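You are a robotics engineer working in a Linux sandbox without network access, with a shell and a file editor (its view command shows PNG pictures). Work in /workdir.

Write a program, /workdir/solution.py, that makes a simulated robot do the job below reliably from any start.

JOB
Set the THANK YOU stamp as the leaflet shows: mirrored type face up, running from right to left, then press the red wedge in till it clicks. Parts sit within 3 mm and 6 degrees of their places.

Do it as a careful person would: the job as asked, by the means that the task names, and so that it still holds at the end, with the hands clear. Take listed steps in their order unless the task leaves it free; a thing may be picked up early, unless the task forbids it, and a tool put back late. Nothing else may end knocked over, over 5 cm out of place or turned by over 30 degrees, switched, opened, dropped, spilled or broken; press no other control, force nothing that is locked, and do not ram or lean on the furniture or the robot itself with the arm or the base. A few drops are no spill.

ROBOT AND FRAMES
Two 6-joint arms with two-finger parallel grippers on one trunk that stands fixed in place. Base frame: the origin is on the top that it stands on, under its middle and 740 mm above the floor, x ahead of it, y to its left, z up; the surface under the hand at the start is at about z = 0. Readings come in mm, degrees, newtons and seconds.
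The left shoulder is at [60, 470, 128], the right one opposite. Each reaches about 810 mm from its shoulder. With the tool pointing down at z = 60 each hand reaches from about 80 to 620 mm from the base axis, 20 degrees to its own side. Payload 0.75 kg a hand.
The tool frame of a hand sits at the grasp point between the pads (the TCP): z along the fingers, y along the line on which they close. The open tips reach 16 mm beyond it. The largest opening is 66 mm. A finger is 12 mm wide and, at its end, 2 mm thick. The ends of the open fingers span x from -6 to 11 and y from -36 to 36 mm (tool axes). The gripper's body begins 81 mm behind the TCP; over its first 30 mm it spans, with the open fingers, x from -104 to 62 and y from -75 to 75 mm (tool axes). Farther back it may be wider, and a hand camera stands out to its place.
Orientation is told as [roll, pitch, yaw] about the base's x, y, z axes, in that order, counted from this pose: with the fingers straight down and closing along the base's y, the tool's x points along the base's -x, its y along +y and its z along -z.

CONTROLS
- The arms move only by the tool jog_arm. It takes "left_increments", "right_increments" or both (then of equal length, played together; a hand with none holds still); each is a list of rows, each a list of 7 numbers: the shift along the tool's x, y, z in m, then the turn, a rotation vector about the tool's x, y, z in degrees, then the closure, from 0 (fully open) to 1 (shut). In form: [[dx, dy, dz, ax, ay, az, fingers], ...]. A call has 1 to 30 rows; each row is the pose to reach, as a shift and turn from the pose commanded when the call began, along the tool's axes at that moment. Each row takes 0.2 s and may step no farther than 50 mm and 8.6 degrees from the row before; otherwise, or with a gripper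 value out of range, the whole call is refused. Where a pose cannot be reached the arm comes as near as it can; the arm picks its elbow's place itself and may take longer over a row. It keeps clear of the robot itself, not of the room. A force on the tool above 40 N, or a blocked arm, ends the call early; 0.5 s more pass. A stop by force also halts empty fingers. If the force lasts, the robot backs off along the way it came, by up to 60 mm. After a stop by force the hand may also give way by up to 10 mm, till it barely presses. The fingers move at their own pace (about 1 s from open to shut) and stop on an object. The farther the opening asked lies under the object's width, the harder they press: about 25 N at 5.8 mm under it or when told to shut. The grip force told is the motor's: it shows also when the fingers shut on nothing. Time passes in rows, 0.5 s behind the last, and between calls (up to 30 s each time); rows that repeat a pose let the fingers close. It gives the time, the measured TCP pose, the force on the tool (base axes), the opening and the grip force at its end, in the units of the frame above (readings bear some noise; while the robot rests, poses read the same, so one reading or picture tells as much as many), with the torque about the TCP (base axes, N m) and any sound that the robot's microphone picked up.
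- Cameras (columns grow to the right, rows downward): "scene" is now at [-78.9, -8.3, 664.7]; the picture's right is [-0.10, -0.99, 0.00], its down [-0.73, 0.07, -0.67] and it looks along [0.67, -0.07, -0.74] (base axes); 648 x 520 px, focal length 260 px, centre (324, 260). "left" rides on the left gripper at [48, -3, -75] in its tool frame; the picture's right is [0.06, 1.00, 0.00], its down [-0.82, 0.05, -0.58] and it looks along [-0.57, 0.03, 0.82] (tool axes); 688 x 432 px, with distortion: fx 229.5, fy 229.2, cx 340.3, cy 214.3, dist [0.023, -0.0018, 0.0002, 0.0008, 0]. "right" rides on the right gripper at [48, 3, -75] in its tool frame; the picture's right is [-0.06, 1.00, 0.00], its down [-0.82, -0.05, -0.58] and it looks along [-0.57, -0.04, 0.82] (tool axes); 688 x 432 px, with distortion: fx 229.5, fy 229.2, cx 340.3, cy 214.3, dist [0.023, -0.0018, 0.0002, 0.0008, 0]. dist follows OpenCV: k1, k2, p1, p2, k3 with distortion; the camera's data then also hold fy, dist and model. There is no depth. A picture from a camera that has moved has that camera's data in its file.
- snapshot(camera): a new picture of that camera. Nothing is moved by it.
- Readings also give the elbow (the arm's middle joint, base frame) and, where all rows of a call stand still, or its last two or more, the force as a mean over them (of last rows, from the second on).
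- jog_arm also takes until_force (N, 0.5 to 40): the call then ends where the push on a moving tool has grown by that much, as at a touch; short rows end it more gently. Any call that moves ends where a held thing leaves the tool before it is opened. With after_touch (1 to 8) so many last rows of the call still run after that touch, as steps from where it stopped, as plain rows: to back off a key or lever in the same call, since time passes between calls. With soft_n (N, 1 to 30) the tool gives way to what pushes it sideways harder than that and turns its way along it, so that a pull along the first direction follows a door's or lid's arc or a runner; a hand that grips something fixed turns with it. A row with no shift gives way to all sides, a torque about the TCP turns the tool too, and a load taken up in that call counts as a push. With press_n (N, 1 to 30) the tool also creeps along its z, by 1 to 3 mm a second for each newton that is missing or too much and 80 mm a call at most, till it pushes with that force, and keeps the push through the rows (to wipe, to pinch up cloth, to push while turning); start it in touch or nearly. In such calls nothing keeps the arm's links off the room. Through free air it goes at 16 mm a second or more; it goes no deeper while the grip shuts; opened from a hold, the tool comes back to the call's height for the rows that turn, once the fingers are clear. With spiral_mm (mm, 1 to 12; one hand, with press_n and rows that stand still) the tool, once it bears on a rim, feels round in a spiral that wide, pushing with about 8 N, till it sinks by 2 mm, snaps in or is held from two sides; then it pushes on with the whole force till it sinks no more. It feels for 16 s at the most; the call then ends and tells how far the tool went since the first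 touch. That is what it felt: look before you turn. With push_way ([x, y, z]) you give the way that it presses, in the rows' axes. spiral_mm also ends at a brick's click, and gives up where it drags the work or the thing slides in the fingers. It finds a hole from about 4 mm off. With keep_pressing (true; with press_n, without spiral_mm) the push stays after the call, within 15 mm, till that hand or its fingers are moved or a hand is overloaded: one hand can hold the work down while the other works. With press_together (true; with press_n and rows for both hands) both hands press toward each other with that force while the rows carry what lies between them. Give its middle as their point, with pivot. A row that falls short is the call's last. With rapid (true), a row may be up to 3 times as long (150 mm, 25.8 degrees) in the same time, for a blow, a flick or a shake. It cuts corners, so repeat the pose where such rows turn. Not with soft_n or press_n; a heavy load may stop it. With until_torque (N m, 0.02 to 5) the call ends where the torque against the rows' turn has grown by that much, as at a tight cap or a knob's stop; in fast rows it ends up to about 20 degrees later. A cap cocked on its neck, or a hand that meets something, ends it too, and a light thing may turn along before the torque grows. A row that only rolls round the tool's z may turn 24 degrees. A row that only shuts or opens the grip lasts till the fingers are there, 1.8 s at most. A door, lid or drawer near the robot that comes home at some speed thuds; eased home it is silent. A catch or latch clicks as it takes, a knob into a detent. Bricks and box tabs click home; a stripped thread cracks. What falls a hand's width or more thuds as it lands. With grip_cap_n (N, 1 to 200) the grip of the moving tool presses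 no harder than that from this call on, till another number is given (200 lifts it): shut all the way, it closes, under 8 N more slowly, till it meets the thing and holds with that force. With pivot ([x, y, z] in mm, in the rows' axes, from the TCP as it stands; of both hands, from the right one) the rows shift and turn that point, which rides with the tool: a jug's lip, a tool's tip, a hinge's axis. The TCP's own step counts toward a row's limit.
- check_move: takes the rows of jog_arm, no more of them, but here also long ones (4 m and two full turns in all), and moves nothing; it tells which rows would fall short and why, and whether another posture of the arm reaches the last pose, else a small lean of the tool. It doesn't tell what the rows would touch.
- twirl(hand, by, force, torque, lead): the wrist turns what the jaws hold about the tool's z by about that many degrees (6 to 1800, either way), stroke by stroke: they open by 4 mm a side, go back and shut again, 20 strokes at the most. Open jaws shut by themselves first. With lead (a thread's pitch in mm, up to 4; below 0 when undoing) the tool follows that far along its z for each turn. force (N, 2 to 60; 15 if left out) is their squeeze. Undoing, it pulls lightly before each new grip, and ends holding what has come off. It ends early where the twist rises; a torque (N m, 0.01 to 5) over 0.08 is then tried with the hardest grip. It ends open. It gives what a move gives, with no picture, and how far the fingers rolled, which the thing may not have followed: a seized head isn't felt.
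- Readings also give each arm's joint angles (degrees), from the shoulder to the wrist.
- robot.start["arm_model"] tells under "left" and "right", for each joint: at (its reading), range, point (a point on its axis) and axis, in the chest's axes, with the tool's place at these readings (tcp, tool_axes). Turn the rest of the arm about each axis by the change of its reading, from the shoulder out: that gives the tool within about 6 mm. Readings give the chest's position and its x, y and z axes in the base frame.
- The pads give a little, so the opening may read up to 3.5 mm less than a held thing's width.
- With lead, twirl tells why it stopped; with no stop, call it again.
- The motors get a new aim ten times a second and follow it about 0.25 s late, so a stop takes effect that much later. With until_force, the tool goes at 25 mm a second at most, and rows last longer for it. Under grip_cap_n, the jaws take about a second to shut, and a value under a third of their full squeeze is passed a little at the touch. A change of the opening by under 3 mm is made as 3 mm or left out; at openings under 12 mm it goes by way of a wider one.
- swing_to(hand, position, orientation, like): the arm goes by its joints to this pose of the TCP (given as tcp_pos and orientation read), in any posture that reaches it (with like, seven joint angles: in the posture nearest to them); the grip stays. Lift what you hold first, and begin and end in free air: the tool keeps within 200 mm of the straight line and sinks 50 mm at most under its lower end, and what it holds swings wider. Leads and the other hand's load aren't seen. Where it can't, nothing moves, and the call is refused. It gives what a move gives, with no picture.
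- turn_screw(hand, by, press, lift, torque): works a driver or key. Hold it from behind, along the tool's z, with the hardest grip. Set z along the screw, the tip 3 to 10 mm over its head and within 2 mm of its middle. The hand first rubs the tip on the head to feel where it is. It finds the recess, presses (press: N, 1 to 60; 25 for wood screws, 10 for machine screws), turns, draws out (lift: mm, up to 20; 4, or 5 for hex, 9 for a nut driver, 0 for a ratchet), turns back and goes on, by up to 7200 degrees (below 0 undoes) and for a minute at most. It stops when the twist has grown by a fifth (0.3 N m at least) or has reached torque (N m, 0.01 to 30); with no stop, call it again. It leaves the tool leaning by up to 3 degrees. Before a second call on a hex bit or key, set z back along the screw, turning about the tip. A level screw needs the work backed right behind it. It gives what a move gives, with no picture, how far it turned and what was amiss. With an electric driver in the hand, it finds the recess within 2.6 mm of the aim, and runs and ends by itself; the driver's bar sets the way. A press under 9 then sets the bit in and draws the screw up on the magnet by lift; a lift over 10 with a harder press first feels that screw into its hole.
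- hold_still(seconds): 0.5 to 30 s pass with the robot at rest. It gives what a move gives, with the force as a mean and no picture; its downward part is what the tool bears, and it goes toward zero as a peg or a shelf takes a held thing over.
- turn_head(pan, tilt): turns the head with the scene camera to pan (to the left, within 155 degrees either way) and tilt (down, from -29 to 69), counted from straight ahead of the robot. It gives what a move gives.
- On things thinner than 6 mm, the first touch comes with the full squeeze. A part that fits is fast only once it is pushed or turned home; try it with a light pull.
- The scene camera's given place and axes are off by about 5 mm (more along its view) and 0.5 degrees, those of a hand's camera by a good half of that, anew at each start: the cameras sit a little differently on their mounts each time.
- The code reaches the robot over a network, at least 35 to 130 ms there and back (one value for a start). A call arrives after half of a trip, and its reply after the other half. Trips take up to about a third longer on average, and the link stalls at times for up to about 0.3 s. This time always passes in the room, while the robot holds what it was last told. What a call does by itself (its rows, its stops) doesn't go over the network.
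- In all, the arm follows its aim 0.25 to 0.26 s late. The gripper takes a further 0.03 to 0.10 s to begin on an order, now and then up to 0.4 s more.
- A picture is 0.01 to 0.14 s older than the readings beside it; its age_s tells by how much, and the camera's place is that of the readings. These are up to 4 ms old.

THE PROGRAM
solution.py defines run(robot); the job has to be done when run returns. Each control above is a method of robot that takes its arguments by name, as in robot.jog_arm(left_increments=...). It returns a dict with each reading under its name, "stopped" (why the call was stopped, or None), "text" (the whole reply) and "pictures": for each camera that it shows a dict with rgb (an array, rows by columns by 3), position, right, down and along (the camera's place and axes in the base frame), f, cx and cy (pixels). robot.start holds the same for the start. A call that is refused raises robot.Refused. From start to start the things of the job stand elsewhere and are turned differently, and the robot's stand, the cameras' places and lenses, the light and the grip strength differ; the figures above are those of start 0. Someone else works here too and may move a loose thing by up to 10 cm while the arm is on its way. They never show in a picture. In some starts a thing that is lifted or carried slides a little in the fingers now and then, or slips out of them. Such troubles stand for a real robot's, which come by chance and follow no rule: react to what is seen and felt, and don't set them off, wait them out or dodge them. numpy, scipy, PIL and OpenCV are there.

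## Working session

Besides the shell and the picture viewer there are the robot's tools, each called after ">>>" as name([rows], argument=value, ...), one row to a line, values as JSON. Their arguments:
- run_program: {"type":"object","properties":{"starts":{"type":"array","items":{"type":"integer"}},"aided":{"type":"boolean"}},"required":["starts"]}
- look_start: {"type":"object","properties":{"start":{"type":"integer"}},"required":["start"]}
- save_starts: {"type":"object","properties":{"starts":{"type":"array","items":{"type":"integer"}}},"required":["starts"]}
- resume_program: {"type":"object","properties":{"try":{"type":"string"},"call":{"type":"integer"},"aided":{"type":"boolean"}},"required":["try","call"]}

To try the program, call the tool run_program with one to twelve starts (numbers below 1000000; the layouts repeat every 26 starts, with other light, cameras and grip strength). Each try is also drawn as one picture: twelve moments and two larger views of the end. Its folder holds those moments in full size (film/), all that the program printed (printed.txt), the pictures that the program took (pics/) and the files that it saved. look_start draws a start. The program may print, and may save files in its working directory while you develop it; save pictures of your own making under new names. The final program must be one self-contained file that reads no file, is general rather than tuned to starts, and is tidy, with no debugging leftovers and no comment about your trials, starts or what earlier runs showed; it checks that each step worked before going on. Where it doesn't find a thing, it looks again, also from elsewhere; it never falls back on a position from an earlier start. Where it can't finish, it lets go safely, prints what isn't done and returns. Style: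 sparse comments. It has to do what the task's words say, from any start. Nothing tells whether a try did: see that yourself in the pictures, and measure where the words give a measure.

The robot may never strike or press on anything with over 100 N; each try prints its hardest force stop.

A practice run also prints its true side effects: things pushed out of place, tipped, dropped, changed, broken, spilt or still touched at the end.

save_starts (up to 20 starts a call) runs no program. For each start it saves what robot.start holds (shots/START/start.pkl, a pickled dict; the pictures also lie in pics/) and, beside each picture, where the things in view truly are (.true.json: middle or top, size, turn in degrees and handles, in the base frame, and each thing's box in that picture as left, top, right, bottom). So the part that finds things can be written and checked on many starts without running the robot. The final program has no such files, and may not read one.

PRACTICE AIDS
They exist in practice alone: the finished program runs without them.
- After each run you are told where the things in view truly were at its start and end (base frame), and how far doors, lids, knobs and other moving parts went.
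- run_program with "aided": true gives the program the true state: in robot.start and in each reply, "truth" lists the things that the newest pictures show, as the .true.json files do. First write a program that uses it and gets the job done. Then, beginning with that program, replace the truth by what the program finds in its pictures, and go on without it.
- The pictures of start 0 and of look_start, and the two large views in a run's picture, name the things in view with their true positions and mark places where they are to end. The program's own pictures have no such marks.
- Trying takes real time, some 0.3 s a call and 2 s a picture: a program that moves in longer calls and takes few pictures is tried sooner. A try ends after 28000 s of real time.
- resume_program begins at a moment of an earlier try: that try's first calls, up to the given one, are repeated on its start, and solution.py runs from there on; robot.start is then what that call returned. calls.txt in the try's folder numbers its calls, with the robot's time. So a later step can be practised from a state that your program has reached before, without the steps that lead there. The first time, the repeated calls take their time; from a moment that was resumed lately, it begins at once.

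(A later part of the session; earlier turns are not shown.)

View /workdir/dev/a.png

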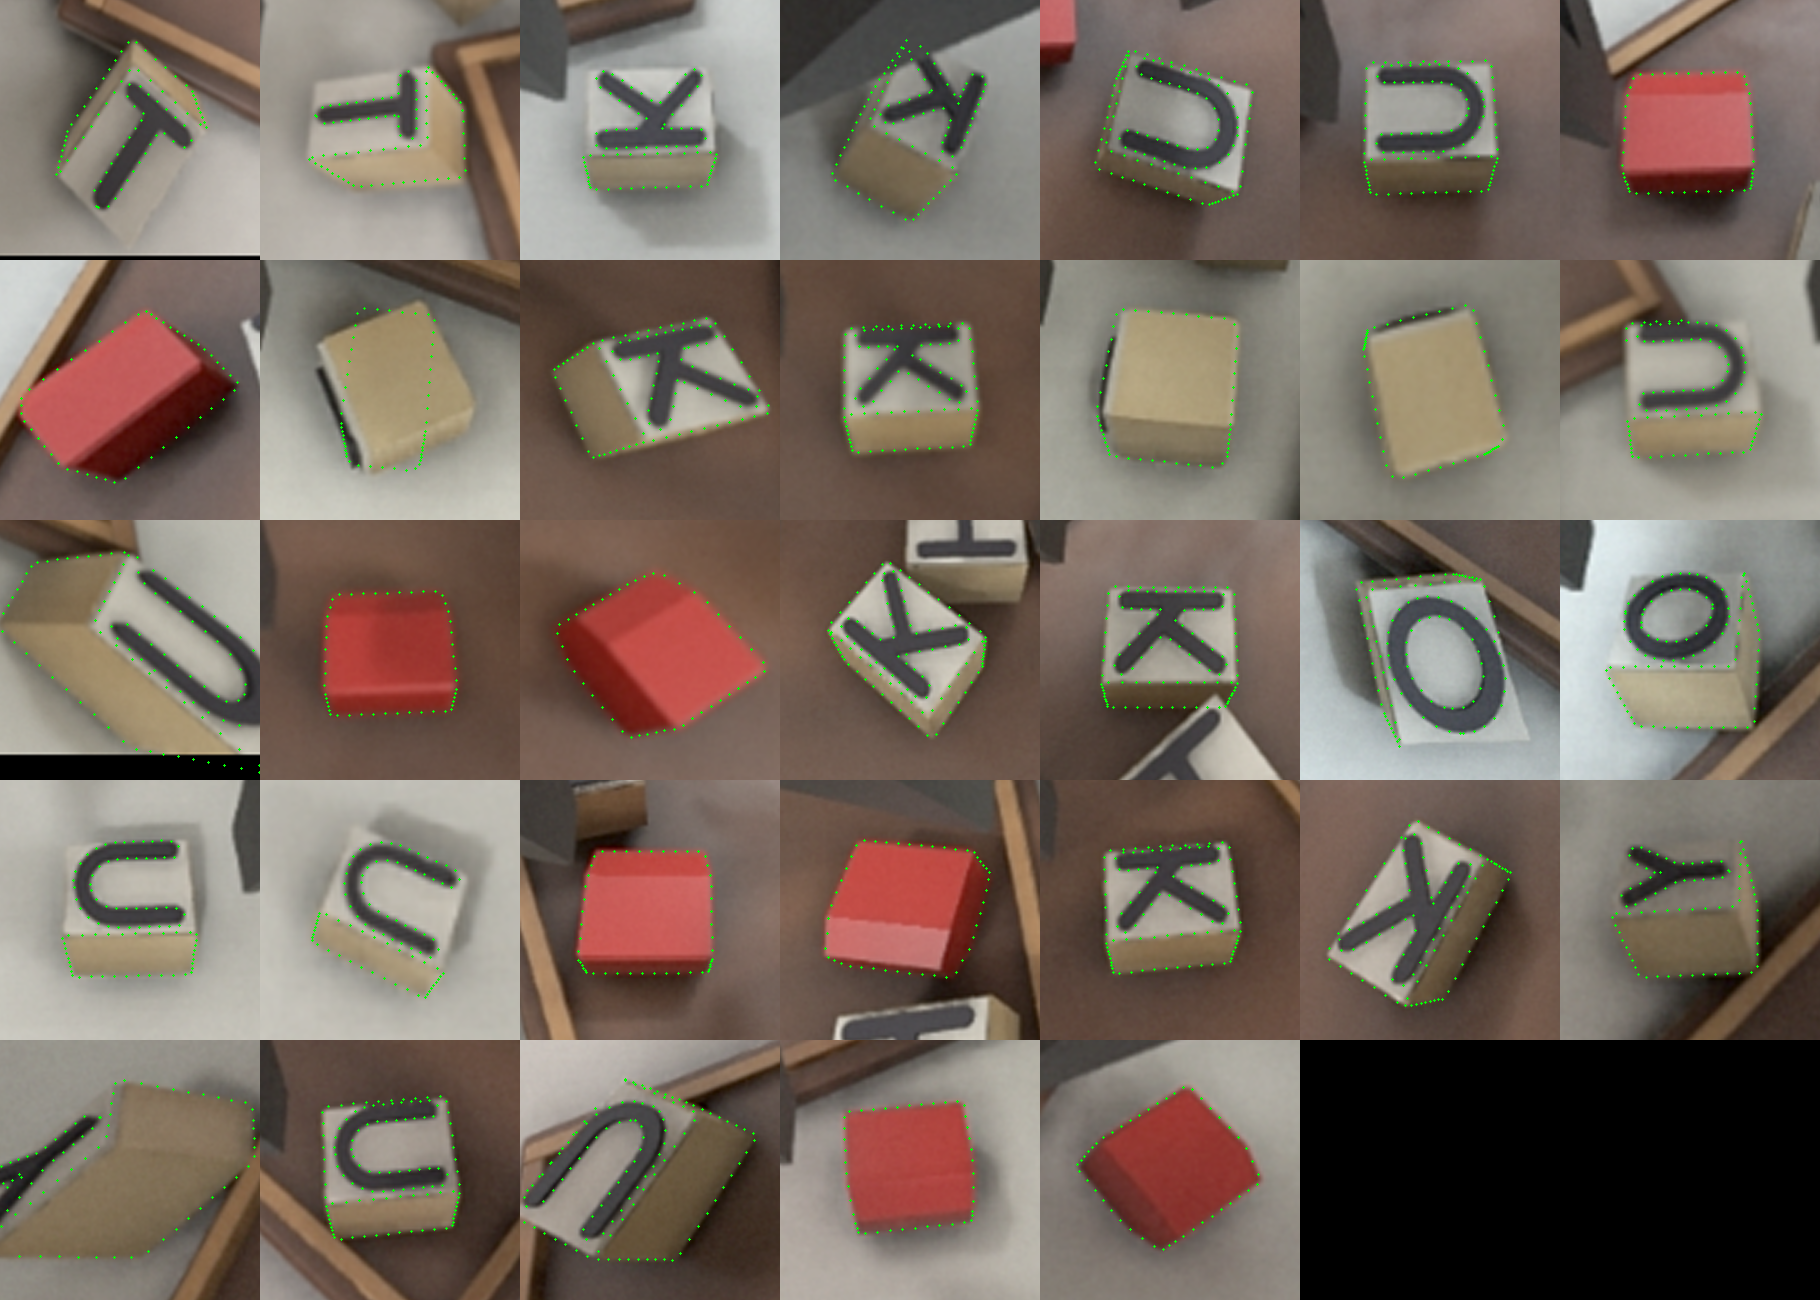

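```bash
cd /workdir; ls; ls src dev runs; wc -l src/*; cat src/a_geom.py src/b_view.py
```

```text
dev
pics
runs
shots
solution.py
src
start0
dev:
a.png
b.png
boardT.pkl
boardba.py
boardfit.py
cam.py
data.py
fingers.py
fits006.pkl
fr1.py
fr2.py
fr3.py
fr4.py
fr5.py
fr6.py
fr7.py
glyph.py
kin.py
kinerr.py
kinerr2.py
kinrows.pkl
leaf.py
lib0.py
lib1.py
mont.py
mounts.pkl
off.py
scenes0.png
scenes12.png
scenes18.png
scenes24.png
scenes6.png
t1.py
touch.py
tp.py
truth.py
views006.pkl

runs:
003_start3
004_start0
005_start0
006_start1
006_start14
006_start20
006_start4
007_start11
007_start16
007_start2
007_start7
008_start3
008_start9

src:
a_geom.py
b_view.py
c_finger.py
d_board.py
e_kin.py
f_shape.py
   75 src/a_geom.py
  156 src/b_view.py
   41 src/c_finger.py
   90 src/d_board.py
   97 src/e_kin.py
  103 src/f_shape.py
  562 total
import math

import cv2
import numpy as np
from scipy.spatial.transform import Rotation

EX, EY, EZ = np.eye(3)
DOWN = np.diag([-1.0, 1.0, -1.0])
rad = np.radians
norm = np.linalg.norm


# Geometry (mm, radians)

def rot(v):
    return cv2.Rodrigues(np.asarray(v, float))[0]


def rotvec(R):
    return Rotation.from_matrix(R[:3, :3]).as_rotvec()


def pose(R=np.eye(3), p=(0, 0, 0)):
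    T = np.eye(4)
    T[:3, :3], T[:3, 3] = R, p
    return T


def inv(T):
    return pose(T[:3, :3].T, -T[:3, :3].T @ T[:3, 3])


def apply(T, X):
    return np.asarray(X, float) @ T[:3, :3].T + T[:3, 3]


def shifted(T, d):
    return pose(T[:3, :3], T[:3, 3] + d)


def screw(twist):
    v, w = twist[:3], twist[3:]
    return pose(rot(w), v + np.cross(w, v) / 2 + np.cross(w, np.cross(w, v)) / 6)


def twists_in(T, B):
    """Twists (columns of B, about the origin of T's parent frame) in the frame T."""
    R = T[:3, :3].T
    return np.vstack([R @ (B[:3] + np.cross(B[3:].T, T[:3, 3]).T), R @ B[3:]])


def spread(shift, degrees):
    return np.diag(np.r_[np.ones(3) * shift, np.ones(3) * rad(degrees)])


def gap(A, B):
    return np.r_[A[:3, 3] - B[:3, 3], rotvec(A[:3, :3] @ B[:3, :3].T)]


def box(x, y, z):
    return np.array([sorted(x), sorted(y), sorted(z)], float).T


def hidden(P, eye, boxes):
    """Which of the points P a box (pose, corners) hides from the eye."""
    out = np.zeros(len(P), bool)
    for T, (lo, hi) in boxes:
        back = inv(T)
        p = apply(back, P)
        d = apply(back, eye) - p + 1e-9
        a, b = (lo + 0.3 - p) / d, (hi - 0.3 - p) / d
        near, far = np.minimum(a, b).max(1), np.maximum(a, b).min(1)
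        out |= (near < far) & (far > 0) & (near < 1)
    return out


# Pictures and the fitting of edge models to them

class View:
    def __init__(self, pic):
        self.img = pic["rgb"].astype(np.float32)
        self.focal = np.array([pic["f"], pic.get("fy", pic["f"])])
        self.centre = np.array([pic["cx"], pic["cy"]], float)
        self.dist = np.array(pic.get("dist", np.zeros(5)), float)
        u, _, vt = np.linalg.svd(np.array([pic["right"], pic["down"], pic["along"]]).T)
        self.cam = pose(u @ vt, pic["position"])
        self.clear = np.ones(self.img.shape[:2], np.uint8)

    def project(self, X):
        depth = np.maximum(X[..., 2], 1.0)
        x, y = np.clip(X[..., 0] / depth, -2.5, 2.5), np.clip(X[..., 1] / depth, -2.5, 2.5)
        k1, k2, p1, p2, k3 = self.dist
        r = x * x + y * y
        f = 1 + np.minimum(r, 4) * (k1 + np.minimum(r, 4) * (k2 + np.minimum(r, 4) * k3))
        xy = [x * f + 2 * p1 * x * y + p2 * (r + 2 * x * x), y * f + 2 * p2 * x * y + p1 * (r + 2 * y * y)]
        return np.stack(xy, -1) * self.focal + self.centre

    def pixels(self, X):
        return self.project(apply(inv(self.cam), X))

    def on_level(self, uv, z):
        K = np.array([[self.focal[0], 0, self.centre[0]], [0, self.focal[1], self.centre[1]], [0, 0, 1]])
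        xy = cv2.undistortPoints(np.array(uv, float).reshape(-1, 1, 2), K, self.dist)[:, 0]
        d = np.c_[xy, np.ones(len(xy))] @ self.cam[:3, :3].T
        return self.cam[:3, 3] + d * (z - self.cam[2, 3]) / np.minimum(d[:, 2:], -1e-3)

    def at(self, uv, img=None, mode=cv2.INTER_LINEAR):
        grid = uv.reshape(uv.shape[0], -1, 2).astype(np.float32)
        img = self.img if img is None else img
        return cv2.remap(img, grid, None, mode).reshape(uv.shape[:-1] + img.shape[2:])

    def sees(self, uv):
        return self.at(uv, self.clear, cv2.INTER_NEAREST) > 0


def edge(a, b, inward, tint, step, weight=1.0):
    """Samples of an edge: point, direction, way into its face, colour step into the face, weight."""
    a, b = np.array(a, float), np.array(b, float)
    n = max(1, round(norm(b - a) / step))
    rest = np.r_[(b - a) / norm(b - a), inward, np.array(tint) / max(norm(tint), 1e-9), weight]
    return np.c_[a + np.outer((np.arange(n) + 0.5) / n, b - a), np.tile(rest, (n, 1))]


def frame(x, y, z, tint, step, weight=1.0, sides=range(4), hole=False):
    """Edges of a level rectangle; its sides count from y[0] by way of x[1]."""
    c = np.array([(x[0], y[0], z), (x[1], y[0], z), (x[1], y[1], z), (x[0], y[1], z)], float)
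    out = []
    for i in sides:
        a, b, inward = c[i], c[(i + 1) % 4], (c[i - 1] - c[i]) * (-1 if hole else 1)
        out.append(edge(a, b, inward / norm(inward), tint, step, weight))
    return np.vstack(out)


class Profiles:
    """The colour steps across a model's edges, and how the edges move with a twist of the model."""
    STEP = 0.5

    def __init__(self, views, edges_of, T, reach):
        k = int(reach / self.STEP)
        self.offsets = np.arange(-k, k + 1) * self.STEP
        rows = [self.sample(v, edges_of(v, T), inv(v.cam) @ T, k) for v in views]
        rows = [r for r in rows if r]
        self.count = sum(len(r[0]) for r in rows)
        if rows:
            self.edges, self.seen, self.raw, self.strength, self.jacobian = map(np.concatenate, zip(*rows))
            self.weight = self.edges[:, 12]

    def sample(self, view, E, T, k):
        X = apply(T, E[:, :3])
        uv = view.project(X)
        keep = (X[:, 2] > 15) & view.sees(uv) if len(E) else np.zeros(0, bool)
        if not keep.any():
            return None
        E, X, uv = E[keep], X[keep], uv[keep]
        along = view.project(X + 0.1 * E[:, 3:6] @ T[:3, :3].T) - uv
        inward = view.project(X + 0.1 * E[:, 6:9] @ T[:3, :3].T) - uv
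        along /= norm(along, axis=1, keepdims=True) + 1e-9
        n = along[:, ::-1] * [1, -1]
        n *= np.where((n * inward).sum(1) < 0, -1, 1)[:, None]
        line = uv[:, None] + n[:, None] * (np.arange(-k - 2, k + 3) * self.STEP)[:, None]
        colour = sum(view.at(line + along[:, None] * d) for d in (-1, 0, 1)) / 3
        seen = view.sees(line)
        seen = seen[:, 4:] & seen[:, :-4]
        step = colour[:, 4:] - colour[:, :-4]
        level = 6 + 0.9 * colour.mean(2).max(1, keepdims=True) ** 0.5
        signed = (step * E[:, None, 9:12]).sum(2)
        raw = np.where(E[:, 9:12].any(1)[:, None], signed, norm(step, axis=2)) * seen
        g = n * view.focal / X[:, 2:]
        g = np.c_[g, -(g * X[:, :2]).sum(1) / X[:, 2]] @ T[:3, :3]
        return E, seen, raw, np.maximum(raw, 0) ** 2 / (raw ** 2 + level ** 2), np.c_[g, np.cross(E[:, :3], g)]

    def score(self, shifts, blur):
        soft = cv2.dilate(self.strength, np.ones((1, 2 * int(blur) + 1), np.uint8))
        soft = cv2.GaussianBlur(soft, (0, 1), blur / self.STEP) if blur else soft
        soft = np.pad(soft * self.weight[:, None], ((0, 0), (1, 1)))
        i = np.clip(np.rint((shifts - self.offsets[0]) / self.STEP).astype(int) + 1, 0, soft.shape[1] - 1)
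        return soft[np.arange(self.count), i].sum(-1)

    def peaks(self, shifts, window):
        inner = self.raw[:, 1:-1]
        top = (inner >= self.raw[:, :-2]) & (inner >= self.raw[:, 2:]) & self.seen[:, :-2] & self.seen[:, 2:]
        near = np.exp(-0.5 * ((self.offsets[1:-1] - shifts[:, None]) / window) ** 2)
        value = top * np.sqrt(np.maximum(inner, 0)) * self.strength[:, 1:-1] * near
        row, i = np.arange(self.count), value.argmax(1) + 1
        a, b, c = self.raw[row, i - 1], self.raw[row, i], self.raw[row, i + 1]
        where = self.offsets[i] + self.STEP * np.clip(0.5 * (a - c) / np.minimum(a - 2 * b + c, -1e-6), -1, 1)
        return where, self.strength[row, i] * (value.max(1) > 0)

    def settle(self, B, z0, dz, windows):
        J = self.jacobian @ B
        for window in windows:
            where, strength = self.peaks(J @ dz, window)
            for _ in range(2):
                w = self.weight * strength / (1 + ((where - J @ dz) / (0.6 * window)) ** 2) ** 2 / max(window, 1) ** 2
                info = J.T @ (J * w[:, None])
                dz = np.linalg.solve(info + np.eye(len(dz)), J.T @ (w * where) - z0)
        support = strength / (1 + ((where - J @ dz) / 0.9) ** 2) ** 2
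        return dz, info, support


class Fit:
    """Pose of a model in some views: the guess moved by the twists B @ z, z being unit normal."""

    def __init__(self, views, edges_of, guess, B, search=0):
        self.T, self.z, self.info = guess, np.zeros(B.shape[1]), np.zeros((B.shape[1],) * 2)
        rounds = [(search, None)] * bool(search) + [(6, (3, 2, 1.5)), (3.5, (1.3, 1, 1))]
        for reach, windows in rounds:
            p = Profiles(views, edges_of, self.T, reach)
            if p.count < 6:
                self.quality = self.mass = 0.0
                return
            if windows is None:
                self.z = self.search(p, B)
            else:
                dz, self.info, support = p.settle(B, self.z, 0 * self.z, windows)
                self.z = self.z + dz
                self.mass = float(support @ p.weight)
                self.quality = self.mass / p.weight.sum()
            self.T = guess @ screw(B @ self.z)

    @staticmethod
    def search(p, B):
        rng = np.random.default_rng(0)
        J = p.jacobian @ B
        Z = rng.normal(0, 1.1, (2500, B.shape[1]))
        for blur, scale in ((3.0, 0.2), (2.0, 0.0)):
            best = Z[np.argsort(0.5 * (Z ** 2).sum(1) - p.score(Z @ J.T, blur))[:40]]
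            Z = np.repeat(best, 40, 0) + rng.normal(0, scale, (1600, B.shape[1]))
        ends = np.array([p.settle(B, 0 * z, z, (4, 2.5, 1.5))[0] for z in [0 * best[0], *best[:24:3]]])
        return ends[np.argmax(p.score(ends @ J.T, 0.6) - 0.5 * (ends ** 2).sum(1))]
```

```bash
cd /workdir; cat src/c_finger.py src/d_board.py
```

```text
# The gripper as its own camera sees it (tool frame)

TIP = np.array([4.5, 0.0, 16.0])
DARK, LIGHT, ANY = (-1, -1, -1), (1, 1, 1), (0, 0, 0)
WOOD, RED = (0.75, 0.65, -0.05), (0.3, -0.7, -0.55)


def finger_edges(opening):
    out = []
    h = opening / 2
    for s in (-1, 1):
        for a, b, inward, step in (((8.1, h - 0.73, 14.2), (1.2, h - 0.73, 14.2), (0, 1, -0.3), 1.2),
                                   ((-0.9, h - 0.56, 12.5), (-20.9, h + 4.83, -43.8), (0.3, 1, 0), 2),
                                   ((9.86, h + 1.07, 12.7), (15.75, h + 13.8, -16.8), (-1, 0, -0.3), 1.6),
                                   ((26.45, h + 17, -45), (26.45, h + 23, -45), (-1, 0, -1), 0.8)):
            out.append(edge(*np.array([a, b, inward]) * [1, s, 1], DARK, step))
    return np.vstack(out)


def mask_fingers(view, mount, opening):
    blade = [(9.6, -0.7, 14.2), (-0.3, -0.7, 14.2), (9.6, 0.5, 14.2), (-25, 5.5, -55), (-19, 6, -68),
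             (18, 6, -52), (19, 21.5, -34), (13, 24, -52)]
    slide = [(x, y, z) for x, z in ((26.5, -45), (26, -55), (20, -68), (-4, -68), (-4, -47)) for y in (4.5, 25.5)]
    cover = np.zeros_like(view.clear)
    for s in (-1, 1):
        for part in (blade, slide):
            uv = view.project(apply(inv(mount), (np.array(part) + [0, opening / 2, 0]) * [1, s, 1]))
            cv2.fillConvexPoly(cover, cv2.convexHull(np.rint(uv).astype(np.int32)), 1)
    view.clear = 1 - cv2.dilate(cover, np.ones((5, 5), np.uint8))


def find_mount(shots, told):
    """The hand camera's pose in the tool frame, from (view, opening) pairs that show the fingers."""
    openings = dict(shots)
    for view in openings:
        view.cam = told
    B = np.hstack([twists_in(inv(told), spread([3, 3, 4], 0.25))])
    fit = Fit(list(openings), lambda v, T: finger_edges(openings[v]), np.eye(4), B, 40)
    return inv(fit.T) @ told if fit.quality > 0.25 else told


# The type board; its frame, on the table under the holder's middle, is the frame of the job

BOARD_TOP, RAIL_TOP, CHANNEL_FLOOR, CHANNEL_END = 8.0, 30.0, 20.0, 92.0
BOARD_X, BOARD_Y = (-80, 110), (-300, 300)
HERE = np.eye(4)
RAILS = [(HERE, box((12.5 * s, 23.1 * s), (-101, 101), (8, RAIL_TOP))) for s in (-1, 1)]
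ENDS = [(HERE, box((-13, 13), (CHANNEL_END * s, 101 * s), (8, RAIL_TOP))) for s in (-1, 1)]
RIMS = [(HERE, box(x, np.array(y) * s, (8, 12))) for s in (-1, 1) for x, y in (
    ((-75, -71), (130, 295)), ((101, 105), (130, 295)), ((-75, 105), (130, 134)), ((-75, 105), (291, 295)))]
BRACKETS = [(HERE, box((13 * s, 31 * s), (89 * t, 109 * t), (8, 16))) for s in (-1, 1) for t in (-1, 1)]
SLAB = (HERE, box(BOARD_X, BOARD_Y, (0, BOARD_TOP)))
FIXTURES = [SLAB, (HERE, box((-13, 13), (-93, 93), (8, CHANNEL_FLOOR)))] + RAILS + ENDS + RIMS + BRACKETS


def board_model():
    E = [frame((-79.7, 109.7), BOARD_Y, 7.05, DARK, 9, 0.5),
         frame((-9, 9), (94.2, 99.1), 29.8, RED, 3), frame((-9, 9), (79.9, 89), CHANNEL_FLOOR, RED, 3, 1, (0, 1, 3))]
    for s in (-1, 1):
        E += [frame((-75, 105), (130.2 * s, 295.35 * s), 11.8, WOOD, 8),
              frame((-71, 101), (134.2 * s, 291.35 * s), 11.8, WOOD, 8, hole=True),
              frame((13.4 * s, 23.15 * s), (-101.1, 101.1), RAIL_TOP, WOOD, 4, 1, (0, 1, 2)),
              frame((13.4 * s, 23.15 * s), (-90, 90), RAIL_TOP, WOOD, 6, 0.5, (3,)),
              frame((-11, 11), (92.05 * s, 101.1 * s), 29.8, WOOD, 3.5, 1, (0, 2))]
    return np.vstack(E)


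BOARD_EDGES = board_model()


def board_edges(view, T, blocks=()):
    E, eye = BOARD_EDGES, apply(inv(T), view.cam[:3, 3])
    near_side = (E[:, 2] < BOARD_TOP) & (((eye - E[:, :3]) * E[:, 6:9]).sum(1) < 0)
    return E[~near_side & ~hidden(E[:, :3], eye, RAILS + ENDS + RIMS + list(blocks))]


def ground_height(P):
    P = np.asarray(P)
    return BOARD_TOP * ((P[..., 0] > BOARD_X[0]) & (P[..., 0] < BOARD_X[1]) & (np.abs(P[..., 1]) < BOARD_Y[1]))


def match_plane(view, plane_at, turns, reach, size, patches, pitch=4.0):
    """Best match of a pattern of rectangles (x0, x1, y0, y1, shade) on the planes plane_at(turn)."""
    def grid(limits):
        return np.meshgrid(*[np.arange(a, b, pitch) + pitch / 2 for a, b in limits], indexing="ij")
    x, y = grid(size)
    pattern = np.ones(x.shape, np.float32)
    for x0, x1, y0, y1, shade in patches:
        pattern[(x > x0) & (x < x1) & (y > y0) & (y < y1)] = shade
    pattern = cv2.GaussianBlur(pattern, (0, 0), 1)
    grey = cv2.GaussianBlur(view.img.mean(2), (0, 0), 1)
    x, y = grid([(a - r, b + r) for (a, b), r in zip(size, reach)])
    best = (-1, None)
    for turn in turns:
        T = plane_at(turn)
        flat = view.at(view.pixels(apply(T, np.stack([x, y, 0 * x], -1))), grey)
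        _, score, _, (j, i) = cv2.minMaxLoc(cv2.matchTemplate(flat, pattern, cv2.TM_CCOEFF_NORMED))
        if score > best[0]:
            best = score, T @ pose(p=(i * pitch - reach[0], j * pitch - reach[1], 0))
    return best


def find_board(view):
    """The board's pose in the frame of the view's camera pose, or None."""
    patches = [(*BOARD_X, *BOARD_Y, 0.25), (-23, 23, -101, 101, 0.55)]
    score, T = match_plane(view, lambda a: pose(rot(EZ * rad(a)), (280, 0, BOARD_TOP)), range(-45, 46, 3),
                           (240, 240), ((-104, 136), (-324, 324)), patches)
    if score < 0.5:
        return None
    fit = Fit([view], board_edges, shifted(T, -BOARD_TOP * EZ), spread([7, 7, 5], [0.6, 0.6, 1.5]), 12)
    return fit.T if fit.quality > 0.3 else None


def find_leaflet(view):
    """The frame under the middle of the leaflet's foot, x pointing away from the robot, or None."""
    patches = [(275, 293, -59, 194, 0.55), (207, 225, 126, 197, 0.3), (188, 225, -200, 121, 0.7),
               (101, 136, -200, 200, 0.7), (31, 67, -32, 114, 0.35), (27, 62, -193, -47, 0.35),
               (13, 50, 122, 174, 0.65)]
    slope = pose(rot(EY * rad(-60)))

    def best(places):
        score, T = match_plane(view, lambda p: pose(rot(EZ * rad(p[1])), (p[0], 0, 0)) @ slope, places,
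                               (4, 300), ((4, 298), (-208, 208)), patches)
        return score, T @ inv(slope)
    score, T = best([(x, a) for x in range(80, 380, 15) for a in range(-40, 41, 8)])
    a = math.atan2(T[1, 0], T[0, 0])
    x = T[0, 3] + T[1, 3] * math.tan(a)
    score, T = best([(x + dx, math.degrees(a) + da) for dx in range(-20, 21, 4) for da in range(-6, 7)])
    return shifted(T, -T[2, 3] * EZ) if score > 0.55 else None
```

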